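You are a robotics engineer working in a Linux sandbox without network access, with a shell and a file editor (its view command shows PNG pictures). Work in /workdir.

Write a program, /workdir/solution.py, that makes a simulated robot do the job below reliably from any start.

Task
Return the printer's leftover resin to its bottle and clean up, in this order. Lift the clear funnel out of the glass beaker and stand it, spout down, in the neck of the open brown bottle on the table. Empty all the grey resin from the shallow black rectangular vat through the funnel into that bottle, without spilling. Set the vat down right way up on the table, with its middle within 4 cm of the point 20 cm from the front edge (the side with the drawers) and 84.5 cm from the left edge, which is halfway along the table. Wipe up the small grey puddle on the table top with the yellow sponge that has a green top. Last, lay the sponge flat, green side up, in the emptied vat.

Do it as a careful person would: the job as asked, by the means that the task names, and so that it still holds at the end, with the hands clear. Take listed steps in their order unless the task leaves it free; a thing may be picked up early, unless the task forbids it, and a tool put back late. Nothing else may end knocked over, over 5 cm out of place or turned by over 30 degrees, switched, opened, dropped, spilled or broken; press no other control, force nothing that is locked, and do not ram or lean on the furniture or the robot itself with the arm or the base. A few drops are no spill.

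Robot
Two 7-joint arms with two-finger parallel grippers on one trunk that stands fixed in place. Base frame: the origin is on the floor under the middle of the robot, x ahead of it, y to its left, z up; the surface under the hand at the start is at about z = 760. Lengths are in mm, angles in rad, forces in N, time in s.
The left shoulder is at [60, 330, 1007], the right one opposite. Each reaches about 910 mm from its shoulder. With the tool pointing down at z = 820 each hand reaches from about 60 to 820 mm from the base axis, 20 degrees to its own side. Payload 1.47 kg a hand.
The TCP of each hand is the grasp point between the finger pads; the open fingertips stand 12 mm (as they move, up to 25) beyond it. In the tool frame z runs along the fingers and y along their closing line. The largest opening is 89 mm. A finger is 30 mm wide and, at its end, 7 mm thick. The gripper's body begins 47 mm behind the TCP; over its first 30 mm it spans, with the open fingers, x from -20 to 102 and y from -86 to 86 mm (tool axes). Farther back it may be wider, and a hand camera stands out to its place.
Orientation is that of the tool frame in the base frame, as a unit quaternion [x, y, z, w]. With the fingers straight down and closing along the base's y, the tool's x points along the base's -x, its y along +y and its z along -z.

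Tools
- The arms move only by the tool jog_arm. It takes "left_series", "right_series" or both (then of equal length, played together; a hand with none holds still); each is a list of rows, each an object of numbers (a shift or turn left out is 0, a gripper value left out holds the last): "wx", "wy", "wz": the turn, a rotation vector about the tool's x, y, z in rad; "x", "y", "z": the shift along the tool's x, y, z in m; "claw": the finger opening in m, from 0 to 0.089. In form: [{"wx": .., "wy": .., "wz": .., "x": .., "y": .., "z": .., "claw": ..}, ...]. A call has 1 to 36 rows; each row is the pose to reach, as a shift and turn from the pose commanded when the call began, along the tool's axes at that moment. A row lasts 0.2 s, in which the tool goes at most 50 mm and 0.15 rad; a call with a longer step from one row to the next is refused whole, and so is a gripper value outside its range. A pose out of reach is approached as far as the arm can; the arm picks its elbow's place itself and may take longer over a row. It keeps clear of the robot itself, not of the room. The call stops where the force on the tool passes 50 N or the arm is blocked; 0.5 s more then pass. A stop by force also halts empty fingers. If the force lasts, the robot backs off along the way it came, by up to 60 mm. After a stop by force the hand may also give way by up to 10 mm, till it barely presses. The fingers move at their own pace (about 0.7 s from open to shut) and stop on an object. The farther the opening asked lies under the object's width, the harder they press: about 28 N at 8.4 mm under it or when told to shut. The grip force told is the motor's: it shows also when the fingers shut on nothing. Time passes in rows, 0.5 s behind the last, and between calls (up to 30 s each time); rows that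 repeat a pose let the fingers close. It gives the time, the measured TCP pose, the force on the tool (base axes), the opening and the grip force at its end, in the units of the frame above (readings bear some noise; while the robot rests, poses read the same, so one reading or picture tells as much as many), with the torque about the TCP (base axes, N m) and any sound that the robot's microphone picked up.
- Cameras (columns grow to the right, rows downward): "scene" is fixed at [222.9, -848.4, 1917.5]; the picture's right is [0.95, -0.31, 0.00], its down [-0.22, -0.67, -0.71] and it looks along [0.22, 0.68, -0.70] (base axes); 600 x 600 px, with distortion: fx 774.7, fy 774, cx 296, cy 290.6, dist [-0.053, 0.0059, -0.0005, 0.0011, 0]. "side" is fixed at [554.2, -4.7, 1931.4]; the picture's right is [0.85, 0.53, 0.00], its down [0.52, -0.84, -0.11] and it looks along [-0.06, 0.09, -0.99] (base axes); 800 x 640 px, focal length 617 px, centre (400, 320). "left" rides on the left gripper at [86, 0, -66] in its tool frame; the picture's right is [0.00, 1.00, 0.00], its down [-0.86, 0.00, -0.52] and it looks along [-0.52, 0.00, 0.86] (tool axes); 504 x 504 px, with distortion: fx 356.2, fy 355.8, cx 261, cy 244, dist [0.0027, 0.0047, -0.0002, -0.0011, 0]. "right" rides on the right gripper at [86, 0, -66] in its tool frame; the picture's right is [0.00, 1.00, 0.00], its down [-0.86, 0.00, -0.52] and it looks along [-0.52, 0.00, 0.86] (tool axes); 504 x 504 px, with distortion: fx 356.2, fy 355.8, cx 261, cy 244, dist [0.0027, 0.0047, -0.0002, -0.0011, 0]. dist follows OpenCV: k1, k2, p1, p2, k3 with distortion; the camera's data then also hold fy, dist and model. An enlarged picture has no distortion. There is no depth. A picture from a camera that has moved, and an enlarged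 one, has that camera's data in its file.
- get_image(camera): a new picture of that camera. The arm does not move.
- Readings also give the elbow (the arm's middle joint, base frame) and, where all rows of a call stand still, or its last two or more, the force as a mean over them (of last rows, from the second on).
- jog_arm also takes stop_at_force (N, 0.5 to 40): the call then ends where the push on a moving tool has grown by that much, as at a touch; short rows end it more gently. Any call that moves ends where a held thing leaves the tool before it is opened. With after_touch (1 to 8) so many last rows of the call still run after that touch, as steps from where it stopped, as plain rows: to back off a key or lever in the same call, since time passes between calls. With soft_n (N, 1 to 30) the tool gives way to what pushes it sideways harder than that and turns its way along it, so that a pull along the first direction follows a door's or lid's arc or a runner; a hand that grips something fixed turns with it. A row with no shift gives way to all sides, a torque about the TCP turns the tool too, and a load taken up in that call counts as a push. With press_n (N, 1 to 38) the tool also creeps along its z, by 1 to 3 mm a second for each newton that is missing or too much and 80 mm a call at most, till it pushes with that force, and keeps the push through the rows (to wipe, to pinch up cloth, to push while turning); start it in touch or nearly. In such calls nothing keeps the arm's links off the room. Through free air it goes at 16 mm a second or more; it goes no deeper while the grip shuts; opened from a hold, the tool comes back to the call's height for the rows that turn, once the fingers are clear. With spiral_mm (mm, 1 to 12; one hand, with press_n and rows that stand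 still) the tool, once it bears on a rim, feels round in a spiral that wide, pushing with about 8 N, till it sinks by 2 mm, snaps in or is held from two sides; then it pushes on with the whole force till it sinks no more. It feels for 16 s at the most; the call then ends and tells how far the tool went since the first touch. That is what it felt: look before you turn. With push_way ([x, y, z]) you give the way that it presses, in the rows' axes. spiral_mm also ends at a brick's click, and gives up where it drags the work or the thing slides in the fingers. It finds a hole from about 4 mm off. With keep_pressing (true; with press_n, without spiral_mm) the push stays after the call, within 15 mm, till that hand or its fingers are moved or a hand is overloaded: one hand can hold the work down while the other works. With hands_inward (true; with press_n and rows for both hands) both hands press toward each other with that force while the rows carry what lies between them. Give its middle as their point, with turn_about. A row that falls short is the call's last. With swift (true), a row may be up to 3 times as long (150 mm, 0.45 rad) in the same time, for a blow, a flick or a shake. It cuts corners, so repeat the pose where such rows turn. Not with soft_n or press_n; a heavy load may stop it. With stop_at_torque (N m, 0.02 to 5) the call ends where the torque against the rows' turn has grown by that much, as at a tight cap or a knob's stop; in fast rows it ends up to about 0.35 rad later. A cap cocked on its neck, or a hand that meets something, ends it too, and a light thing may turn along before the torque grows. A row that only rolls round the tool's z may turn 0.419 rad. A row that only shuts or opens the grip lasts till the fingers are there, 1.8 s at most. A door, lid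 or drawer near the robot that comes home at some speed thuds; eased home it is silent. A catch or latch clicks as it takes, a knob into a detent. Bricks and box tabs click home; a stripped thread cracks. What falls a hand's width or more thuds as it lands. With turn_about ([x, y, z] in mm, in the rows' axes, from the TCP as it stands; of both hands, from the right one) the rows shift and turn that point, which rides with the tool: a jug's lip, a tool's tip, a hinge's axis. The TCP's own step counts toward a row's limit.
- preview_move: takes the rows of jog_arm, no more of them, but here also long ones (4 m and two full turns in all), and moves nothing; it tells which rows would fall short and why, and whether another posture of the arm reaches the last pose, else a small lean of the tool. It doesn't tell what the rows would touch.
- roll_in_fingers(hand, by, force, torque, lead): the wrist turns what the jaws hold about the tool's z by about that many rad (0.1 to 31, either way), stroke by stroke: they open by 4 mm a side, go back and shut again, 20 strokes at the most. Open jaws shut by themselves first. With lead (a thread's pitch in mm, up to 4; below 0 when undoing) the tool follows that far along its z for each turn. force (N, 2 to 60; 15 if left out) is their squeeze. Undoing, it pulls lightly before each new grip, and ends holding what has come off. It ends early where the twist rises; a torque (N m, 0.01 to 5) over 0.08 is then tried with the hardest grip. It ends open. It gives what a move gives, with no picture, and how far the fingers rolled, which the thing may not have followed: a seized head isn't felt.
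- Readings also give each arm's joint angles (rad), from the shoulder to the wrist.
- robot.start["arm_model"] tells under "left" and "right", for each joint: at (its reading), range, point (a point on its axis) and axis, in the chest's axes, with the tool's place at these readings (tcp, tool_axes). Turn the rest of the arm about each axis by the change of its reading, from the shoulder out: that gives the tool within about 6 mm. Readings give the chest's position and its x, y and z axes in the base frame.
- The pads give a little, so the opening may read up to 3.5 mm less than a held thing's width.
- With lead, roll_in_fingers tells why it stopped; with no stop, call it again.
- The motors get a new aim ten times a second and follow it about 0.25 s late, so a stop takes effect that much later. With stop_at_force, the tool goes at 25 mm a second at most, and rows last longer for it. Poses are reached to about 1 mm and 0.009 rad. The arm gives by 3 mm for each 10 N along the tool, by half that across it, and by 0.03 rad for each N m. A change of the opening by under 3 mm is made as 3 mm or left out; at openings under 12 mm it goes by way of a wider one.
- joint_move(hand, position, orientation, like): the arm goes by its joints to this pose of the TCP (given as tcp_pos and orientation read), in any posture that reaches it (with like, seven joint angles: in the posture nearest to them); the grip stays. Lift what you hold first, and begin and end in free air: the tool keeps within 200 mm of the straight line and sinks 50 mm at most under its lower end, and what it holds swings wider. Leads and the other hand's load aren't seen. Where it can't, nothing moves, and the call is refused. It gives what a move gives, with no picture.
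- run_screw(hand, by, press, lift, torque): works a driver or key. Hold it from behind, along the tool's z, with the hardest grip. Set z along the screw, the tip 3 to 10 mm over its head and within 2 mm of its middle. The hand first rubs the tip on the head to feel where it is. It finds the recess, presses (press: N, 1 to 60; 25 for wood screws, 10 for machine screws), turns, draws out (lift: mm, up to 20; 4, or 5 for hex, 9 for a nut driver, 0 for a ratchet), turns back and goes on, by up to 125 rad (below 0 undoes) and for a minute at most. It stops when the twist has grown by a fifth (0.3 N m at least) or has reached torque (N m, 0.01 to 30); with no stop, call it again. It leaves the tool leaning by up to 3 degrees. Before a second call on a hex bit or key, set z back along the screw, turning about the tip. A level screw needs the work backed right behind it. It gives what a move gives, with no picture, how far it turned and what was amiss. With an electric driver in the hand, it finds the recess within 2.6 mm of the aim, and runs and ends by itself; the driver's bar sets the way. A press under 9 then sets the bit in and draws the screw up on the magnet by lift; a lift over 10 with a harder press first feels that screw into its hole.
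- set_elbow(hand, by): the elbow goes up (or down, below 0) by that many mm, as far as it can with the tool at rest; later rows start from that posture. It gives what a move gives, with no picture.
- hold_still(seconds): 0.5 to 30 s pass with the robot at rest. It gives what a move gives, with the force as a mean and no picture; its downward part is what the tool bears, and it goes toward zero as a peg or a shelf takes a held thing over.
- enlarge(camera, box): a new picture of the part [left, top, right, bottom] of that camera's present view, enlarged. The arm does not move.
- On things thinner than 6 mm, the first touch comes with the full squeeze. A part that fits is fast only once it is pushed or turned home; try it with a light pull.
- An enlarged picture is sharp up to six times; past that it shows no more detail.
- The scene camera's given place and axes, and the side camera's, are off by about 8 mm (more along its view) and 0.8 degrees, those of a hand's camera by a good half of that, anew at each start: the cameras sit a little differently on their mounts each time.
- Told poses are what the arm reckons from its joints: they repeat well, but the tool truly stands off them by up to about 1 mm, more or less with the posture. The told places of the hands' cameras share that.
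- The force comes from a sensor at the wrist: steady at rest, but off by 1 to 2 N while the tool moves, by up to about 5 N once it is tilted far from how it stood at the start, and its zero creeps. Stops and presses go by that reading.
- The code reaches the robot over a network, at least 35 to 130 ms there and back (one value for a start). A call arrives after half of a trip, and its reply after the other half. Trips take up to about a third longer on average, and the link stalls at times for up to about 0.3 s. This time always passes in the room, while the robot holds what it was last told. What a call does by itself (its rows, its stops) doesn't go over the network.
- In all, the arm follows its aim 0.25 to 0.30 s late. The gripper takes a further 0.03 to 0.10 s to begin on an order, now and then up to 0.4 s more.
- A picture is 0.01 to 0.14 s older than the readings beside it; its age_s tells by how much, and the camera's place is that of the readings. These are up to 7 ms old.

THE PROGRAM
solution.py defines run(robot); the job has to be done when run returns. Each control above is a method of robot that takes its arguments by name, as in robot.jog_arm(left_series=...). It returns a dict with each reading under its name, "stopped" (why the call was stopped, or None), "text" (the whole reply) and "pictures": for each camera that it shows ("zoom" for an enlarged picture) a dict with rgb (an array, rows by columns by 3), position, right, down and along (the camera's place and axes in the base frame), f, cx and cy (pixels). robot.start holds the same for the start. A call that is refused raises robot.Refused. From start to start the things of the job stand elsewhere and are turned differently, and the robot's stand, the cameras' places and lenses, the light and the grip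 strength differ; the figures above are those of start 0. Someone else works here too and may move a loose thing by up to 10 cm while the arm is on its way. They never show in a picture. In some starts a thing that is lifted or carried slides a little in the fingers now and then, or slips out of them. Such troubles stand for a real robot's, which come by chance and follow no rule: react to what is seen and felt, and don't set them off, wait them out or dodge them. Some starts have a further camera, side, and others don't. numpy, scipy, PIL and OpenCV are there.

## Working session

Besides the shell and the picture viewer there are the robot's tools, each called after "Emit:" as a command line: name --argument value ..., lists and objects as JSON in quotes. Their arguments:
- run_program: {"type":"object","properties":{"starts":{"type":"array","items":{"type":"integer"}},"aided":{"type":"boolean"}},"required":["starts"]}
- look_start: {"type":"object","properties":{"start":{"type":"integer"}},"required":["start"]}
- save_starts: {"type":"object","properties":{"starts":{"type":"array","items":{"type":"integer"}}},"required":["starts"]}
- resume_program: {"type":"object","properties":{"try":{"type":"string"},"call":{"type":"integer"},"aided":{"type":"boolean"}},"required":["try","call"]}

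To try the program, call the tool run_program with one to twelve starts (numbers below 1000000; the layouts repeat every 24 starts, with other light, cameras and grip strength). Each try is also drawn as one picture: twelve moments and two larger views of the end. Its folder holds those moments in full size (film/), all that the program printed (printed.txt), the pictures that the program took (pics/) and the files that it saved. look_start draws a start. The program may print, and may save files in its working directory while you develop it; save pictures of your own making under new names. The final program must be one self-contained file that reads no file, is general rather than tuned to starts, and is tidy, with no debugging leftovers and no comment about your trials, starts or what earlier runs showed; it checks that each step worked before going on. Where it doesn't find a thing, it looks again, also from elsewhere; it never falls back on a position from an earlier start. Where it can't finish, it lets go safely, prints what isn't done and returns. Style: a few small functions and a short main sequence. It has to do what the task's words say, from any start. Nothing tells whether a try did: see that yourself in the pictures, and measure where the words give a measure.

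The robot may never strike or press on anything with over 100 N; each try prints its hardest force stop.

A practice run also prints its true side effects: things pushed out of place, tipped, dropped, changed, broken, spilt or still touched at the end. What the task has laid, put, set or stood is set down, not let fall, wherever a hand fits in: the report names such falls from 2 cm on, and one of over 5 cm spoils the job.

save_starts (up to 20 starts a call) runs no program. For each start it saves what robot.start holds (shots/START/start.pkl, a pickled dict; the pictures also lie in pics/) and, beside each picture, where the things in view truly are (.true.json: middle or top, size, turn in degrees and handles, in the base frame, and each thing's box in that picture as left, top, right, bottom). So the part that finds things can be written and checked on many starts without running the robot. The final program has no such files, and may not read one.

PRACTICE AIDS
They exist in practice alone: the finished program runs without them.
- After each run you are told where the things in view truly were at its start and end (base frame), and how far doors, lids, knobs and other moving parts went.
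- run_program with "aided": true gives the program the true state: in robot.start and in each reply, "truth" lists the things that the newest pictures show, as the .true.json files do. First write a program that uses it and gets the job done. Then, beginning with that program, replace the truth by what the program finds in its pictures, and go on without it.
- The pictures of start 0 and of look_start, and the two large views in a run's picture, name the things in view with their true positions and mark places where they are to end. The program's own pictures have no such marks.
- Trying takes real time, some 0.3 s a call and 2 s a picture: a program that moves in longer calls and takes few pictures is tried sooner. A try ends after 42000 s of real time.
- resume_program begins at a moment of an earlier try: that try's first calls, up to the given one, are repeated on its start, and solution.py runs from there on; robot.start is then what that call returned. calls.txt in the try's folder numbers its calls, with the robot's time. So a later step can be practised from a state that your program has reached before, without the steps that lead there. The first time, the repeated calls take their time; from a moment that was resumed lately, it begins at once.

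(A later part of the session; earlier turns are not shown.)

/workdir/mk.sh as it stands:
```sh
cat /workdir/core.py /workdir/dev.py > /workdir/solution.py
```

```bash
cd /workdir && sh mk.sh && wc -l core.py dev.py solution.py && cat core.py
```

```text
  700 core.py
   60 dev.py
  760 solution.py
 1520 total
"""Returns leftover resin to its bottle and cleans up, guided by the hand cameras.

Lengths are in mm and angles in degrees. A pose is a 4x4 matrix in the base frame;
a grip is the pose of the tool in the frame of the thing that it holds.
"""
from collections import Counter, namedtuple
from contextlib import suppress
from itertools import product

import cv2
import numpy as np
from numpy.linalg import inv, norm
from scipy.spatial.transform import Rotation

X, Y, Z = RED, GREEN, BLUE = np.eye(3)
WOOD = RED - (GREEN + BLUE) / 2
TABLE = 760            # height of the table top
TRAVEL = 1050          # tool height that clears the bottle with the funnel in it
SEATED = 48.5          # the rim of the seated funnel above the top of the neck
GOAL = (200, -845, 0)  # the vat's place, from the table's front left corner


class Mishap(Exception):
    """Something did not go as expected."""


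def expect(condition, complaint):
    if not condition:
        raise Mishap(complaint)


# ---------------------------------------------------------------- poses

def shift(*offset):
    pose = np.eye(4)
    pose[:3, 3] = np.hstack(offset)
    return pose


def turn(axis, angle):
    pose = np.eye(4)
    pose[:3, :3] = Rotation.from_rotvec(axis / norm(axis) * angle, degrees=True).as_matrix()
    return pose


def place(pose):
    return pose[:3, 3]


def moved_to(pose, point):
    return shift(point - place(pose)) @ pose


def apply(pose, points):
    return np.asarray(points) @ pose[:3, :3].T + place(pose)


def rotvec(pose):
    return Rotation.from_matrix(pose[:3, :3]).as_rotvec()


def heading(vector):
    return np.degrees(np.arctan2(vector[1], vector[0]))


def slant(vector):
    return np.degrees(np.arctan2(norm(vector[:2]), abs(vector[2])))


def leaning(lean):
    """The tool pointing down and leaning towards +x, with its camera on the upper side."""
    return turn(Y, -lean) @ turn(X, 180)


def raised(pose):
    return shift(max(0, TRAVEL - pose[2, 3]) * Z) @ pose


def between(start, end, step, swing):
    """Poses from start to end, at most step mm and swing degrees apart."""
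    way, rotation = place(end) - place(start), rotvec(inv(start) @ end)
    count = int(max(norm(way) / step, np.degrees(norm(rotation)) / swing)) + 1
    for part in np.linspace(0, 1, count + 1)[1:]:
        pose = shift(part * way) @ start
        pose[:3, :3] = start[:3, :3] @ Rotation.from_rotvec(part * rotation).as_matrix()
        yield pose


# ---------------------------------------------------------------- seeing
# An outline has a row for each edge point: its place, its outward normal, the weights of the
# step in log colour across it, and whether it shows only facing the camera (1) or away (-1).

def edge(start, end, outward, tint, facing=0, count=12):
    return np.c_[np.linspace(start, end, count), np.tile(np.r_[outward, tint, facing], (count, 1))]


def ring(radius, centre, tint, facing=0, count=48):
    outward = np.array([turn(Z, 360 * i / count)[:3, 0] for i in range(count)])
    return np.c_[centre + radius * outward, outward, np.tile(np.r_[tint, facing], (count, 1))]


def rectangle(x, y, z, tint, facing=0):
    return np.vstack([edge((s * x, 6 - y, z), (s * x, y - 6, z), s * X, tint, facing) for s in (1, -1)]
                     + [edge((6 - x, s * y, z), (x - 6, s * y, z), s * Y, tint, facing) for s in (1, -1)])


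def vat_outline(level):
    outer, inner = 2 * (RED + WOOD), -3 * BLUE
    return np.vstack([rectangle(81.5, 54.3, 26, outer, -1), rectangle(81.5, 54.3, 0, outer, 1),
                      rectangle(73.5, 45, 26, inner, 1), rectangle(73.5, 45, level, inner, -1)])


def wall_outline(side):
    """The screws on one long wall of the vat, and that wall's far end."""
    screws = [ring(radius, (x, 51 * side, 26.5), weight * GREEN, count=8)
              for x in range(-60, 61, 30) for radius, weight in ((1.7, -4), (0.6, 4))]
    return np.vstack(screws + [edge((81.5, 45 * side, 26), (81.5, 10 * side, 26), X, 2 * (RED + WOOD), count=8)])


FINGERS = np.vstack([part for s in (1, -1) for part in (
    edge((15, 47 * s, 12), (15, 50.5 * s, 12), Z, 3 * RED, count=4),
    edge((11, 44.4 * s, 11), (-11, 44.4 * s, 11), Z, 3 * RED),
    edge((-15, 44.4 * s, 7), (-15, 44.4 * s, -20), -X, 3 * RED),
    edge((15, 51.4 * s, 10), (15, 51.4 * s, -2), s * Y, 3 * RED))])
TABLE_EDGES = edge(-10 * Y, -1100 * Y, -X, -4 * WOOD, count=80), edge(10 * X, 350 * X, Y, -4 * WOOD, count=48)
FUNNEL_RIM = np.vstack([ring(44.7, 0, -3 * BLUE), ring(41.5, 0, 8 * BLUE)])
FUNNEL_WITH_SPOUT = np.vstack([FUNNEL_RIM, ring(6, -86 * Z, -3 * BLUE, count=16)])
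BOTTLE = np.vstack([ring(radius, z * Z, 6 * RED - BLUE, facing) for radius, z, facing in ((15.5, 0, 0), (38, -43, -1), (38, -167, 1))])

# The outline, the heights over the table at which its frame may lie, how far its height and
# its turns about x, y and z may be off, the least quality of a match, and the edges' sharpness.
Shape = namedtuple("Shape", "outline heights freedom least blur", defaults=[0])
SHAPES = {
    "funnel": Shape(FUNNEL_RIM, (114, 168 + SEATED), (5, 12, 12, 0), 0.5),
    "bottle": Shape(BOTTLE, (168,), (0, 0, 0, 0), 0.48),
    "vat": Shape(vat_outline(8), (0,), (0, 0, 0, 90), 0.42),
    "sponge": Shape(rectangle(47, 31.7, 32, 3 * (RED - GREEN)), (0,), (4, 0, 0, 90), 0.5),
    "puddle": Shape(ring(32, 0, 2 * WOOD - BLUE), (0,), (0, 0, 0, 0), 0.55, 5),
}


class View:
    """A hand camera's picture as log colours, with the map from the base frame to its pixels."""

    def __init__(self, picture, camera_error=0):
        lens = np.array([[picture["f"], 0, picture["cx"]], [0, picture.get("fy", picture["f"]), picture["cy"]], [0, 0, 1]])
        rgb = cv2.undistort(picture["rgb"], lens, np.array(picture.get("dist", np.zeros(5))))
        self.colour = np.log(cv2.GaussianBlur(rgb.astype(np.float32), (0, 0), 0.8) + 10)
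        self.colour[:3] = self.colour[-3:] = self.colour[:, :3] = self.colour[:, -3:] = np.nan
        self.eye = picture["position"] + camera_error
        axes = np.array([picture["right"], picture["down"], picture["along"]])
        self.matrix = lens @ np.c_[axes, -axes @ self.eye]

    def hide_fingers(self, tool, opening):
        tip = np.interp(opening, (30, 60, 89), (26, 22, 13))
        finger = ((-1.5, tip), (9, tip), (-1.5, tip - 45), (16, tip - 45))
        linkage = ((3, tip - 30), (22, tip - 30), (3, -60), (50, -60))
        for side, part in product((1, -1), (finger, linkage)):
            corners = np.array([(x, side * (opening / 2 + y), z) for x in (-16, 16) for y, z in part])
            hull = cv2.convexHull(np.column_stack(self.pixels(tool, corners)).astype(np.int32))
            cv2.fillConvexPoly(self.colour, hull, (np.nan,) * 3)

    def pixels(self, poses, points):
        points = np.c_[points, np.ones(len(points))].T.astype(np.float32)
        u, v, depth = np.moveaxis((self.matrix @ poses).astype(np.float32) @ points, -2, 0)
        return u / np.maximum(depth, 1), v / np.maximum(depth, 1)

    def sample(self, poses, points):
        """The colour of each point in each pose; NaN where it can't be seen."""
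        return cv2.remap(self.colour, *self.pixels(poses, points), cv2.INTER_LINEAR, borderValue=(np.nan,) * 3)

    def contrast(self, outline, poses, gap):
        """How well each edge point shows in each pose, from -1 to 1, judged gap mm to either side."""
        points, outward, tint, facing = outline[:, :3], outline[:, 3:6], outline[:, 6:9], outline[:, 9]
        step = self.sample(poses, points + gap * outward) - self.sample(poses, points - gap * outward)
        eye = np.einsum("kji,kj->ki", poses[:, :3, :3], self.eye - poses[:, :3, 3])
        shows = facing * (eye @ outward.T - (points * outward).sum(1)) >= 0
        return np.where(shows, np.tanh(np.einsum("knc,nc->kn", step, tint.astype(np.float32))), np.nan)


def match_quality(outline, views, pose, gap):
    """How well the outline shows, from -1 to 1, in the view that shows it best."""
    seen = [view.contrast(outline, pose[None], gap) for view in views]
    return max(np.nansum(each) / max(np.isfinite(each).sum(), 40) for each in seen)


def fit(outline, views, guess, spread, count=30000, pivot=None, coarse=5, blur=0):
    """The pose that lays the outline best on the views, and the quality of that match.

    It lies within spread (three shifts, three turns, in the pivot's frame) of the guess.
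    """
    random = np.random.default_rng(0)
    spread = np.array(spread, float)
    pivot = guess if pivot is None else pivot
    fine = max(blur, min(norm(view.eye - place(guess)) for view in views) / 300)
    offsets = random.uniform(-1, 1, (count, 6)) * spread
    offsets[:1000] *= 0.1
    for gap in np.geomspace(max(coarse, fine), fine, 10):
        poses = np.tile(np.eye(4), (len(offsets), 1, 1))
        poses[:, :3, 3] = offsets[:, :3]
        poses[:, :3, :3] = Rotation.from_rotvec(offsets[:, 3:], degrees=True).as_matrix()
        poses = pivot @ poses @ inv(pivot) @ guess
        scores = np.concatenate([sum(np.nansum(view.contrast(outline, batch, gap) - 0.25, axis=1).clip(0) for view in views)
                                 for batch in np.array_split(poses, len(poses) // 4000 + 1)])
        top = np.argsort(-scores)[:40]
        tries = offsets[top].repeat(30, 0) + 0.4 * np.minimum(gap, spread) * random.normal(size=(1200, 6))
        offsets = np.r_[offsets[top], np.clip(tries, -spread, spread)]
    return poses[top[0]], match_quality(outline, views, poses[top[0]], 1.5 * fine)


def best(matches):
    return max(matches, key=lambda match: match[1])


def grey_area(views, centre):
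    """The area round a point of the table, in mm2, that no view shows as bare wood."""
    grid = np.array([(x, y, 0) for x, y in product(range(-90, 91, 2), repeat=2) if np.hypot(x, y) < 90])
    wood = [view.sample(shift(centre)[None], grid)[0] @ WOOD for view in views]
    bare = np.any([shade > 0.55 * np.nanmedian(shade) for shade in wood], axis=0)
    return 4 * np.sum(~bare & (norm(grid, axis=1) < 65))


# ---------------------------------------------------------------- moving

# Spheres that stand for the fingers, the gripper, the wrist and the camera, in the tool's frame.
HAND = np.array([(0, side * y, z, radius) for side in (1, -1) for y, z, radius in ((38, -2, 16), (48, -30, 18), (56, -58, 25))]
                + [(0, 0, -85, 50), (0, 0, -130, 56), (0, 0, -190, 50), (0, 0, -247, 90), (90, 0, -80, 24)], float)
BRISK, GENTLE = (35, 7), (11, 2.5)  # mm and degrees for each row
EASY_POSTURE = [0, -1.1, 0, 2.6, 0, 1.3, 0]


class Arm:
    def __init__(self, robot, side):
        self.robot, self.side = robot, side
        outward = Y if side == "left" else -Y
        self.shoulder = 60 * X + 330 * outward + 1007 * Z
        self.home = self.facing(self.shoulder + 210 * X + 190 * outward + 70 * Z, 20)
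        self.pace = BRISK
        self.camera_error, self.camera_quality = np.zeros(3), 0.3
        self.read(robot.start)

    def read(self, reply):
        self.pose = shift(reply[self.side + "_tcp_pos"])
        self.pose[:3, :3] = Rotation.from_quat(reply[self.side + "_orientation"]).as_matrix()
        self.width, self.joints = reply[self.side + "_width"], reply[self.side + "_joint angles"]
        self.holds = self.width > 2 and reply[self.side + "_grasp_force"] > 1

    def bearing(self, point):
        return heading(point - self.shoulder)

    def facing(self, point, lean):
        return shift(point) @ turn(Z, self.bearing(point)) @ leaning(lean)

    def twist(self, pose):
        """How far the wrist is rolled from the middle of its range."""
        return (heading(pose[:3, 1]) - self.bearing(place(pose)) + 270) % 360 - 180

    def slack(self, pose, flipped=False):
        """The reach that is left over in this pose. The wrist flips where the arm has to fold up."""
        to_wrist = apply(inv(pose), self.shoulder) + 247 * Z
        return 649 - np.hypot(to_wrist[2], norm(to_wrist[:2]) + (76 if flipped else -76))

    def series(self, poses, **extra):
        """The poses as rows for this arm."""
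        changes = [inv(self.pose) @ pose for pose in poses]
        rows = [dict(zip(("x", "y", "z", "wx", "wy", "wz"), np.r_[place(change) / 1000, rotvec(change)].tolist()), **extra)
                for change in changes]
        return {self.side + "_series": rows}

    def reaches(self, poses):
        return "every row is in reach" in self.robot.preview_move(**self.series(poses))["text"]

    def follow(self, poses, opening=None, **options):
        """Runs through the poses, a row each. Tells whether a guarded move ended at a touch."""
        poses = list(poses)
        poses[:1] = between(self.pose, poses[0], 45, 8)
        fingers = {} if opening is None else {"claw": opening / 1000}
        for first in range(0, len(poses), 34):
            part = poses[first:first + 34]
            reply = self.robot.jog_arm(**self.series(part + part[-1:] * 2, **fingers), **options)
            self.read(reply)
            if reply["stopped"] and "stop_at_force" in options:
                return True
            expect(not reply["stopped"], reply["stopped"])
            expect(norm(place(self.pose) - place(part[-1])) < 25, f"the {self.side} arm fell short")
        return False

    def move(self, pose, pace=None, **options):
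        return self.follow(between(self.pose, pose, *(pace or self.pace)), **options)

    def set_fingers(self, opening):
        self.follow([self.pose], opening)

    def overhead(self, pose):
        """The pose raised to the travel height, and drawn in as far as the reach demands."""
        outward = turn(Z, self.bearing(place(pose)))[:3, 0]
        return shift(min(0, self.slack(raised(pose)) - 15) * outward) @ raised(pose)

    def travel(self, pose, **options):
        """Goes up, across and down, turning the way round that the wrist allows."""
        stops = [self.pose, pose]
        if norm((place(pose) - place(self.pose))[:2]) > 30:
            up, over = self.overhead(self.pose), self.overhead(pose)
            swing = self.twist(over) - self.twist(up) + self.bearing(place(over)) - self.bearing(place(up))
            stops[1:1] = up, self.overhead(moved_to(turn(Z, swing / 2) @ up, (place(up) + place(over)) / 2)), over
        self.follow([row for start, end in zip(stops, stops[1:]) for row in between(start, end, *self.pace)], **options)

    def park(self):
        if norm(place(self.pose) - place(self.home)) < 10:
            return
        self.travel(self.home)
        if abs(self.joints[2]) > 0.8:
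            with suppress(self.robot.Refused):
                self.read(self.robot.joint_move(hand=self.side, position=place(self.home).tolist(), like=EASY_POSTURE,
                                                orientation=Rotation.from_rotvec(rotvec(self.home)).as_quat().tolist()))

    def look(self):
        """A new view. Wide open fingers show how the camera sits on its mount, which corrects all views."""
< truncated lines 324-376 >
...0 * Z))) + roll / 3, arm, pose, grip


def vat_grasps(job):
    """Pinch the middle of a long wall, with the fingertips just above the resin."""
    rim = place(job.where("funnel"))
    for arm, yaw, side, lean in product(job.arms, (0, 180), (1, -1), (30, 40, 50)):
        grip = shift(0, 50 * side, 9 + 15 * np.sin(np.radians(lean))) @ leaning(lean) @ shift(-24.5 * Z)
        pose = job.where("vat") @ turn(Z, yaw)
        folded = arm.slack(pose @ grip @ shift(-70 * Z)) > 280
        slack = min(arm.slack(pour_pose(arm, grip, rim, tilt), folded) for tilt in range(0, 91, 15))
        yield effort(arm, pose @ grip, job.posts()) + np.interp(slack, (-150, 0, 50), (350, 200, 0)), arm, pose, grip


def sponge_grasps(job):
    """Squeeze the sponge across its width, with the fingertips well above its underside."""
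    for arm, yaw, lean, along in product(job.arms, (0, 180), (0, 20, 35, 45, -20), (0, -20, 20)):
        grip = shift(along, 0, 15 + 15 * np.sin(np.radians(abs(lean)))) @ leaning(lean) @ shift(-23 * Z)
        pose = job.where("sponge") @ turn(Z, yaw)
        yield effort(arm, pose @ grip, job.posts()) + 2 * abs(along), arm, pose, grip


# The grasps to choose from, where to look from first, the openings to come in with, to hold
# and to let go, the force that tells that it stands, and the pace at which it is carried.
Handling = namedtuple("Handling", "grasps lookout opening hold release touch pace")
HANDLING = {
    "funnel": Handling(funnel_grasps, (0, 0, 130), 32, 0, 26, 2.5, (15, 5)),
    "vat": Handling(vat_grasps, (-100, 0, 130), 32, 0, 28, 5, GENTLE),
    "sponge": Handling(sponge_grasps, (0, 0, 130), 78, 44, 75, 2.5, BRISK),
}
# For each arm, the tool's places and leans from which the table is surveyed.
VANTAGES = ([((500, 170, 1130), 48), ((330, 260, 1150), 40), ((330, 560, 1150), 35)],
            [((400, 10, 1130), 52), ((350, -170, 1120), 45)])
VANTAGE_SHIFTS = [(0, 0, 0), (-20, 60, 0), (10, -40, 10), (-60, 10, 20)]


# ---------------------------------------------------------------- the workplace

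class Job:
    """Where the things were last seen, what is held and what has been done."""

    def __init__(self, robot):
        self.robot, self.arms = robot, (Arm(robot, "left"), Arm(robot, "right"))
        self.shapes, self.at = dict(SHAPES), {}
        self.held = self.arm = self.grip = self.origin = None
        self.surveys, self.failed_grasps = 0, Counter()
        self.emptied = self.wiped = False

    def where(self, name):
        expect(name in self.at, f"the {name} has not been found")
        return self.at[name]

    def posts(self):
        return [(place(self.at[name]), radius) for name, radius in (("funnel", 44), ("beaker", 38)) if name in self.at]

    def use(self, arm):
        for other in self.arms:
            if other is not arm:
                other.park()
        self.arm = arm

    def survey(self):
        """Looks over the table with both hands, each time from other places, and notes what is there."""
        offset, views = np.array(VANTAGE_SHIFTS[self.surveys % len(VANTAGE_SHIFTS)]), []
        self.surveys += 1
        for arm, vantages in zip(self.arms, VANTAGES):
            self.use(arm)
            for point, lean in vantages:
                arm.travel(arm.facing(point + offset, lean), opening=89)
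                views.append(arm.look())
        corner, _ = fit(np.vstack(TABLE_EDGES), views, shift(230, 700, TABLE), (150, 200, 0, 0, 0, 10))
        if min(match_quality(each, views, corner, 5) for each in TABLE_EDGES) > 0.4:
            self.at.setdefault("goal", corner @ shift(GOAL))
        for name, shape in self.shapes.items():
            pose, quality = best(fit(shape.outline, views, shift(550, 50, TABLE + height), (350, 400, *shape.freedom),
                                     40000 + 800 * shape.freedom[3], blur=shape.blur) for height in shape.heights)
            if quality > shape.least:
                self.at[name] = pose

    def locate(self, name, view, guess=None, strictness=1):
        """Finds a thing again near its last place, and tells how far its outline has moved."""
        shape, last = self.shapes[name], self.where(name) if guess is None else guess
        height = min(shape.heights, key=lambda height: abs(TABLE + height - last[2, 3]))
        level = shift(last[:2, 3], TABLE + height) @ turn(Z, heading(last[:3, 0]))
        pose, quality = fit(shape.outline, [view], level, (130, 130, *shape.freedom), 15000 + 400 * shape.freedom[3])
        expect(quality > strictness * shape.least, f"the {name} is not to be seen where it should be")
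        self.at[name] = pose
        return norm(apply(pose, shape.outline[:, :3]) - apply(last, shape.outline[:, :3]), axis=1).mean()

    def approach(self, name, grip):
        """Brings the open fingers round a thing, looking on the way. False if it has moved meanwhile."""
        arm, handling = self.arm, HANDLING[name]
        arm.travel(shift(handling.lookout) @ self.at[name] @ grip @ shift(-70 * Z), opening=handling.opening)
        if self.locate(name, arm.look()) > 20:
            return False
        near = self.at[name] @ grip @ shift(-70 * Z)
        expect(not arm.move(near, stop_at_force=8), f"something is in the way to the {name}")
        if self.locate(name, arm.look()) > 12:
            return False
        if not arm.move(self.at[name] @ grip, (5, 2), stop_at_force=6):
            with suppress(Mishap):
                if self.locate(name, arm.look(), strictness=0.6) < 7:
                    return True
        arm.move(near, GENTLE)
        self.locate(name, arm.look())
        return False

    def take(self, name):
        """Grips a thing, unless it is held already."""
        if self.held != name:
            handling = HANDLING[name]
            for _ in range(4):
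                index, (_, arm, self.at[name], self.grip) = min(
                    enumerate(handling.grasps(self)), key=lambda grasp: grasp[1][0] + 30 * self.failed_grasps[name, grasp[0]])
                self.failed_grasps[name, index] += 1
                self.use(arm)
                if self.approach(name, self.grip):
                    break
            else:
                raise Mishap(f"the fingers don't get round the {name}")
            self.failed_grasps.clear()
            self.held, self.origin = name, self.at.pop(name)
            arm.pace = handling.pace
            arm.set_fingers(handling.hold)
        expect(self.arm.holds, f"the {name} is not in the fingers")
        return self.arm

    def lower(self, pose):
        """Lowers the held thing to a pose by touch, and tells how far above that it came to stand."""
        arm, target = self.arm, pose @ self.grip
        arm.travel(shift(70 * Z) @ target)
        if not arm.move(shift(18 * Z) @ target, (5, 2), stop_at_force=5):
            arm.move(shift(-15 * Z) @ target, (1.2, 1), stop_at_force=HANDLING[self.held].touch)
        return arm.pose[2, 3] - target[2, 3]

    def release(self):
        """Opens the fingers and draws them out; round the sponge they open wide once above the vat's rim."""
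        arm, handling = self.arm, HANDLING[self.held]
        arm.set_fingers(handling.release)
        self.held, arm.pace = None, BRISK
        arm.move(arm.pose @ shift(-12 * Z), (4, 1))
        arm.set_fingers(handling.release + 14)
        arm.move(arm.pose @ shift(-60 * Z), GENTLE)

    def put(self, pose):
        """Sets the held thing down and looks where it has ended."""
        name = self.held
        height = self.lower(pose)
        expect(self.arm.holds, f"the {name} has left the fingers")
        expect(-12 < height < 17, f"the {name} doesn't come to stand where it should")
        self.release()
        self.locate(name, self.arm.look(), pose)

    def vat_place(self):
        goal = self.where("goal")
        return goal @ turn(Z, self.arm.bearing(place(goal)) / 2)

    def let_go(self):
        """Puts down whatever is held in a free place, and takes the hands away."""
        if self.held:
            if self.arm.holds:
                self.lower(self.vat_place() if self.held == "vat" else self.origin)
            self.release()
        self.use(None)


# ---------------------------------------------------------------- the steps

def stand_funnel(job):
    arm = job.take("funnel")
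    job.at.setdefault("beaker", job.origin @ shift(-19 * Z))
    arm.move(shift(175 * Z) @ arm.pose)
    for _ in range(4):
        arm.travel(upright(arm, place(job.where("bottle")) + (SEATED + 70) * Z) @ job.grip)
        view, assumed = arm.look(), arm.pose @ inv(job.grip)
        funnel, quality = best(fit(FUNNEL_WITH_SPOUT, [view], assumed, spread, pivot=arm.pose, coarse=2)
                               for spread in ((8, 4, 8, 4, 6, 4), (14, 5, 16, 15, 15, 15)))
        expect(arm.holds and quality > 0.33, "the funnel is not straight in the fingers")
        job.locate("bottle", view)
        job.grip = inv(funnel) @ arm.pose
        if norm((apply(funnel, -86 * Z) - place(job.at["bottle"]))[:2]) < 4:
            job.put(upright(arm, place(job.at["bottle"]) + SEATED * Z))
            return
    raise Mishap("the spout doesn't come over the neck")


def vat_slide(job, view):
    """How far the gripped wall has slid in the fingers, in the vat's frame; None if it can't be told."""
    side, assumed = np.sign(job.grip[1, 3]), job.arm.pose @ inv(job.grip)
    expect(job.arm.holds, "the vat has left the fingers")
    vat, quality = fit(wall_outline(side), [view], assumed, (15, 2, 15, 0, 7, 1), 120000, job.arm.pose, coarse=0.8)
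    middle = np.array([0, 51 * side, 26])
    return apply(inv(assumed) @ vat, middle) - middle if quality > 0.4 else None


def check_vat_grip(job):
    view = job.arm.look()
    slide = vat_slide(job, view)
    expect(slide is not None and slide[2] > -6, "the vat has slid in the fingers")
    return view, slide


def bring_vat_to_funnel(job):
    """Carries the vat, by way of the free middle of the table, to where the funnel shows beside it."""
    arm, grip = job.arm, job.grip
    arm.move(shift(20 * Z) @ arm.pose, (3, 1))
    arm.move(shift(100 * Z) @ arm.pose)
    check_vat_grip(job)
    level = pour_pose(arm, grip, place(job.where("funnel")), 0) @ inv(grip)
    arm.move(moved_to(level, np.r_[job.where("goal")[:2, 3], level[2, 3]]) @ grip)
    check_vat_grip(job)
    for _ in range(3):
        level = pour_pose(arm, grip, place(job.at["funnel"]), 0) @ inv(grip)
        arm.move(level @ shift(10, -65 * np.sign(grip[1, 3]), 0) @ grip)
        view, slide = check_vat_grip(job)
        if job.locate("funnel", view) < 15:
            return slide
    raise Mishap("the funnel doesn't stay in its place")


def drains(job):
    """Waits for the picture of the tipped vat's corner and the funnel to stop changing."""
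    around = np.array(list(product(range(-24, 25, 2), range(-24, 25, 2), range(-20, 21, 4))))
    before = np.inf
    for _ in range(10):
        job.robot.hold_still(seconds=6)
        after = job.arm.look().sample(job.at["funnel"][None], around) @ BLUE
        if np.mean(np.abs(after - before) > 0.2) < 0.01:
            return True
        before = after
    return False


def empty_vat(job):
    expect("goal" in job.at, "the table's edges have not been found")
    arm = job.take("vat")
    slide = bring_vat_to_funnel(job)
    rim, tilt = place(job.at["funnel"]), 0

    def tip(start, end, rows):
        arm.follow(pour_pose(arm, shift(-slide) @ job.grip, rim, angle) for angle in np.linspace(start, end, rows + 1)[1:])

    expect(arm.reaches([pour_pose(arm, job.grip, rim, angle) for angle in range(0, 91, 5)]), "this arm can't pour from here")
    arm.move(pour_pose(arm, shift(-slide) @ job.grip, rim, 0))
    try:
        for further, rows in ((15, 14), (30, 34), (45, 34), (65, 25), (88, 25)):
            tip(tilt, further, rows)
            tilt, seen = further, vat_slide(job, arm.look())
            slide = slide if seen is None else seen
        job.emptied = drains(job)
    finally:
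        if job.emptied or arm.holds:
            tip(tilt, 0, 34)
    expect(job.emptied, "resin still runs from the vat")
    job.shapes["vat"] = job.shapes["vat"]._replace(outline=vat_outline(1))


def set_vat_down(job):
    job.take("vat")
    job.put(job.vat_place())


def wipe_puddle(job):
    puddle = job.where("puddle")
    arm = job.take("sponge")
    posts = job.posts() + [(apply(job.where("vat"), (x, 0, 27)), 60) for x in (-45, 45)]
    strokes = [shift(10 * np.sin(phase / 2), 50 * np.sin(phase), 0) for phase in np.linspace(0, 8 * np.pi, 89)[1:]]
    start = min((puddle @ turn(Z, yaw) for yaw in range(0, 360, 30)),
                key=lambda pose: max(effort(arm, pose @ shift(y * Y) @ job.grip, posts) for y in (-55, 55)))
    expect(job.lower(start) < 25 and arm.holds, "the sponge doesn't come down on the puddle")
    touching = inv(start) @ arm.pose
    arm.follow((start @ stroke @ touching for stroke in strokes), press_n=6, push_way=(-arm.pose[2, :3]).tolist())
    views = [arm.look_past_load(place(puddle), sideways) for sideways in (-145, 145)]
    job.wiped = grey_area(views, place(puddle)) < 60


def lay_sponge(job):
    arm = job.take("sponge")
    job.locate("vat", arm.look_past_load(place(job.where("vat"))))
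    expect(vat_stands(job), "the vat has left its place")
    job.put(min((job.at["vat"] @ turn(Z, yaw) @ shift(2 * Z) for yaw in (0, 180)),
                key=lambda pose: effort(arm, pose @ job.grip, job.posts())))
    job.locate("vat", arm.look())


def funnel_stands(job):
    funnel = job.at.get("funnel")
    return funnel is not None and funnel[2, 3] > TABLE + 200 and slant(funnel[:3, 2]) < 15


def lies_at(job, name, other, tolerance):
    return name in job.at and other in job.at and norm(place(inv(job.at[other]) @ job.at[name])[:2] / tolerance) < 1


def vat_stands(job):
    return lies_at(job, "vat", "goal", 25)


STEPS = (
    ("stand the funnel in the bottle", stand_funnel, funnel_stands),
    ("empty the vat", empty_vat, lambda job: job.emptied),
    ("set the vat down in its place", set_vat_down, vat_stands),
    ("wipe up the puddle", wipe_puddle, lambda job: job.wiped),
    ("lay the sponge in the vat", lay_sponge, lambda job: lies_at(job, "sponge", "vat", (30, 16))),
)


def steps_left(job):
    return [(words, step) for words, step, done in STEPS if not done(job)]


def run(robot):
    job, lost = Job(robot), True
    for _ in range(22):
        try:
            if lost:
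                job.let_go()
                job.survey()
                lost = False
            for _, step in steps_left(job)[:1]:
                step(job)
        except (Mishap, robot.Refused) as trouble:
            print(f"Looking again: {trouble}")
            lost = True
        if not lost and not steps_left(job):
            break
    with suppress(Mishap, robot.Refused):
        job.let_go()
    left = "; ".join(words for words, _ in steps_left(job))
    print(f"Not done: {left}." if left else "Done.")
```

```bash
cd /workdir && cat dev.py && ls runs | tail -20
```

```text
# ======================= development wrapper (not part of the final program)
import pickle as _pk, sys as _sys, time as _time, builtins as _b
_LOG = open('log.txt', 'w')
def _log(*a): _b.print(*a, file=_LOG, flush=True)
_SAID = Counter()
def print(*a):
    _SAID[a[0]] += 1; _log('##', *a)
    if _SAID[a[0]] <= 3: _b.print(str(a[0])[:75])
    if _SAID[a[0]] >= 6: raise SystemExit
np.set_printoptions(precision=1, suppress=True, linewidth=200)
_TR, _N, _LAST = {}, [0], {}
_fit, _look, _run, _read, _follow = fit, Arm.look, run, Arm.read, Arm.follow
def _truth_of(name):
    t = _TR.get({'funnel': 'funnel', 'bottle': 'grey resin bottle', 'vat': 'resin vat', 'sponge': 'sponge'}.get(name))
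    if not t: return None
    c = np.array(t['centre'])
    if name == 'funnel': return c - 4.5 * turn(Z, t['yaw'])[:3, 0] + 43 * Z
    return c + Z * {'bottle': 84, 'vat': -13.2, 'sponge': -16}[name]
def fit(outline, views, guess, spread, *a, **k):
    P, q = _fit(outline, views, guess, spread, *a, **k)
    f = _sys._getframe(1); who = f.f_code.co_name
    if who == '<genexpr>':
        f = _sys._getframe(3); who = f.f_code.co_name
    name = f.f_locals.get('name') or {'stand_funnel': 'funnel', 'vat_slide': 'vat'}.get(who)
    if outline is FINGERS: _log('    cal', place(inv(P) @ guess), 'q%.2f' % q); return P, q
    if len(outline) == 128: name = 'corner'; _log('    edges', [round(float(match_quality(e, views, P, 5)), 2) for e in TABLE_EDGES])
    t = _truth_of(name)
    _log('    fit', who, name, np.round(place(P)), 'yaw%.0f tilt%.0f q%.2f' % (heading(P[:3, 0]), slant(P[:3, 2]), q), 'd', np.round(place(inv(guess) @ P)) if who in ('locate', 'vat_slide', 'stand_funnel') else '', '' if t is None else 'ERR %s' % np.round(place(P) - t))
    return P, q
def _lookd(self):
    get = self.robot.get_image; box = {}
    class R:
        def get_image(s, **k): box.update(get(**k)); return box
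    robot, self.robot = self.robot, R()
    try:
        o = R().get_image(camera=self.side)
        class R2:
            def get_image(s, **k): return o
        self.robot = R2()
        t = {a['name']: a for a in o.get('truth', [])}; _TR.update(t); _N[0] += 1
        who = _sys._getframe(1).f_code.co_name
        _log('look', _N[0], who, ' '.join('%s%s t%s' % (k[:3], np.array(t[k]['centre']).astype(int), t[k].get('tilt')) for k in ('funnel', 'resin vat', 'grey resin bottle', 'sponge') if k in t and norm(np.array(t[k]['centre']) - _LAST.get(k, 0)) > 2.5))
        _LAST.update({k: np.array(v['centre']) for k, v in t.items() if 'centre' in v})
        v = _look(self)
    finally: self.robot = robot
    _pk.dump(dict(pic=o['pictures'][self.side], truth=t, pose=self.pose, side=self.side, width=self.width, cal=self.camera_error), open('d%02d_%s.pkl' % (_N[0], who), 'wb'))
    return v
Arm.look = _lookd
def _readd(self, r):
    _read(self, r); s = self.side
    extra = [l[:110] for l in r.get('text', '').split('\n') if not l.startswith(('left_', 'right_', 'chest', 'time')) and 'joints allow' not in l and l.strip()] if r.get('time') else ''
    _log('  %s %s %s w%s g%s F%s q%s %s' % (s[0], r.get('time'), np.round(place(self.pose)).astype(int), self.width, r[s + '_grasp_force'], np.array(r[s + '_ft_force']), np.round(self.joints, 1), extra or ''))
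Arm.read = _readd
_grey = grey_area
def grey_area(*a): g = _grey(*a); _log('    grey', g); return g
def run(robot):
    _TR.update({a['name']: a for a in robot.start.get('truth', [])})
    _run(robot)
011_start3
012_start0
012_start1
013_start2
013_start3
013_start4
013_start5
013_start6
013_start8
014_start6
015_start26
015_start27
015_start28
015_start30
015_start34
015_start37
015_start38
015_start41
015_start47
015_start8
```

```bash
cd /workdir && sed -n 318,380p core.py
```

```text
        """A new view. Wide open fingers show how the camera sits on its mount, which corrects all views."""
        picture = self.robot.get_image(camera=self.side)["pictures"][self.side]
        if self.width > 88:
            fingers, quality = fit(FINGERS, [View(picture)], self.pose, (18, 18, 18, 0, 0, 0), 8000)
            if quality > self.camera_quality:
                self.camera_error, self.camera_quality = place(inv(fingers) @ self.pose), quality
        view = View(picture, self.pose[:3, :3] @ self.camera_error)
        view.hide_fingers(self.pose, self.width)
        return view

    def look_past_load(self, point, sideways=0):
        """A view of a point of the table that a held sponge doesn't hide."""
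        self.travel(self.facing(point, 10) @ shift(-25, sideways, -320))
        return self.look()


# ---------------------------------------------------------------- planning

def clearance(pose, top, radius):
    """The gap between the hand and an upright cylinder."""
    offsets = apply(pose, HAND[:, :3]) - top
    return min(np.hypot(np.maximum(0, norm(offsets[:, :2], axis=1) - radius), np.maximum(0, offsets[:, 2])) - HAND[:, 3])


def effort(arm, pose, posts):
    """How awkward it is for the arm to come down to a pose between posts."""
    way_in = [pose] + [shift(height * Z) @ pose @ shift(-70 * Z) for height in (0, 65, 130)]
    crowding = sum(max(0, 40 - min(clearance(each, *post) for each in way_in)) ** 2 for post in posts)
    stretch = max(0, 45 - min(arm.slack(pose), arm.slack(raised(pose)) + 15))
    twist = abs(arm.twist(pose))
    return twist / 2 + 10 * max(0, twist - 160) + slant(pose[:3, 2]) + crowding / 8 + stretch ** 2 / 4


def upright(arm, point):
    return shift(point) @ turn(Z, arm.bearing(point))


def pour_pose(arm, grip, rim, tilt):
    """The tool's pose with the vat tipped over the far corner of the gripped wall, above the funnel."""
    side = np.sign(grip[1, 3])
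    tipped = turn(turn(Z, 47 * side)[:3, 1], tilt) @ shift(-80, -52 * side, -10) @ grip
    pose = corner = shift(rim + Z * np.interp(tilt, (0, 20, 90), (42, 24, 12)))
    for _ in range(4):
        pose = corner @ turn(Z, arm.bearing(place(pose)) - heading(tipped[:3, 2])) @ tipped
    return pose


def funnel_grasps(job):
    """Pinch the side of the cone that is nearest to the shoulder."""
    funnel, neck = job.where("funnel"), place(job.where("bottle"))
    for arm, roll in zip(job.arms, (-90, 90)):
        grip = shift(-42 * X) @ leaning(31) @ turn(Z, roll) @ shift(-9 * Z)
        pose = funnel @ turn(Z, arm.bearing(place(funnel)) - heading(funnel[:3, 0]))
        yield sum(effort(arm, each @ grip, []) for each in (pose, upright(arm, neck + 120 * Z))) + roll / 3, arm, pose, grip


def vat_grasps(job):
    """Pinch the middle of a long wall, with the fingertips just above the resin."""
    rim = place(job.where("funnel"))
    for arm, yaw, side, lean in product(job.arms, (0, 180), (1, -1), (30, 40, 50)):
        grip = shift(0, 50 * side, 9 + 15 * np.sin(np.radians(lean))) @ leaning(lean) @ shift(-24.5 * Z)
        pose = job.where("vat") @ turn(Z, yaw)
        folded = arm.slack(pose @ grip @ shift(-70 * Z)) > 280
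```

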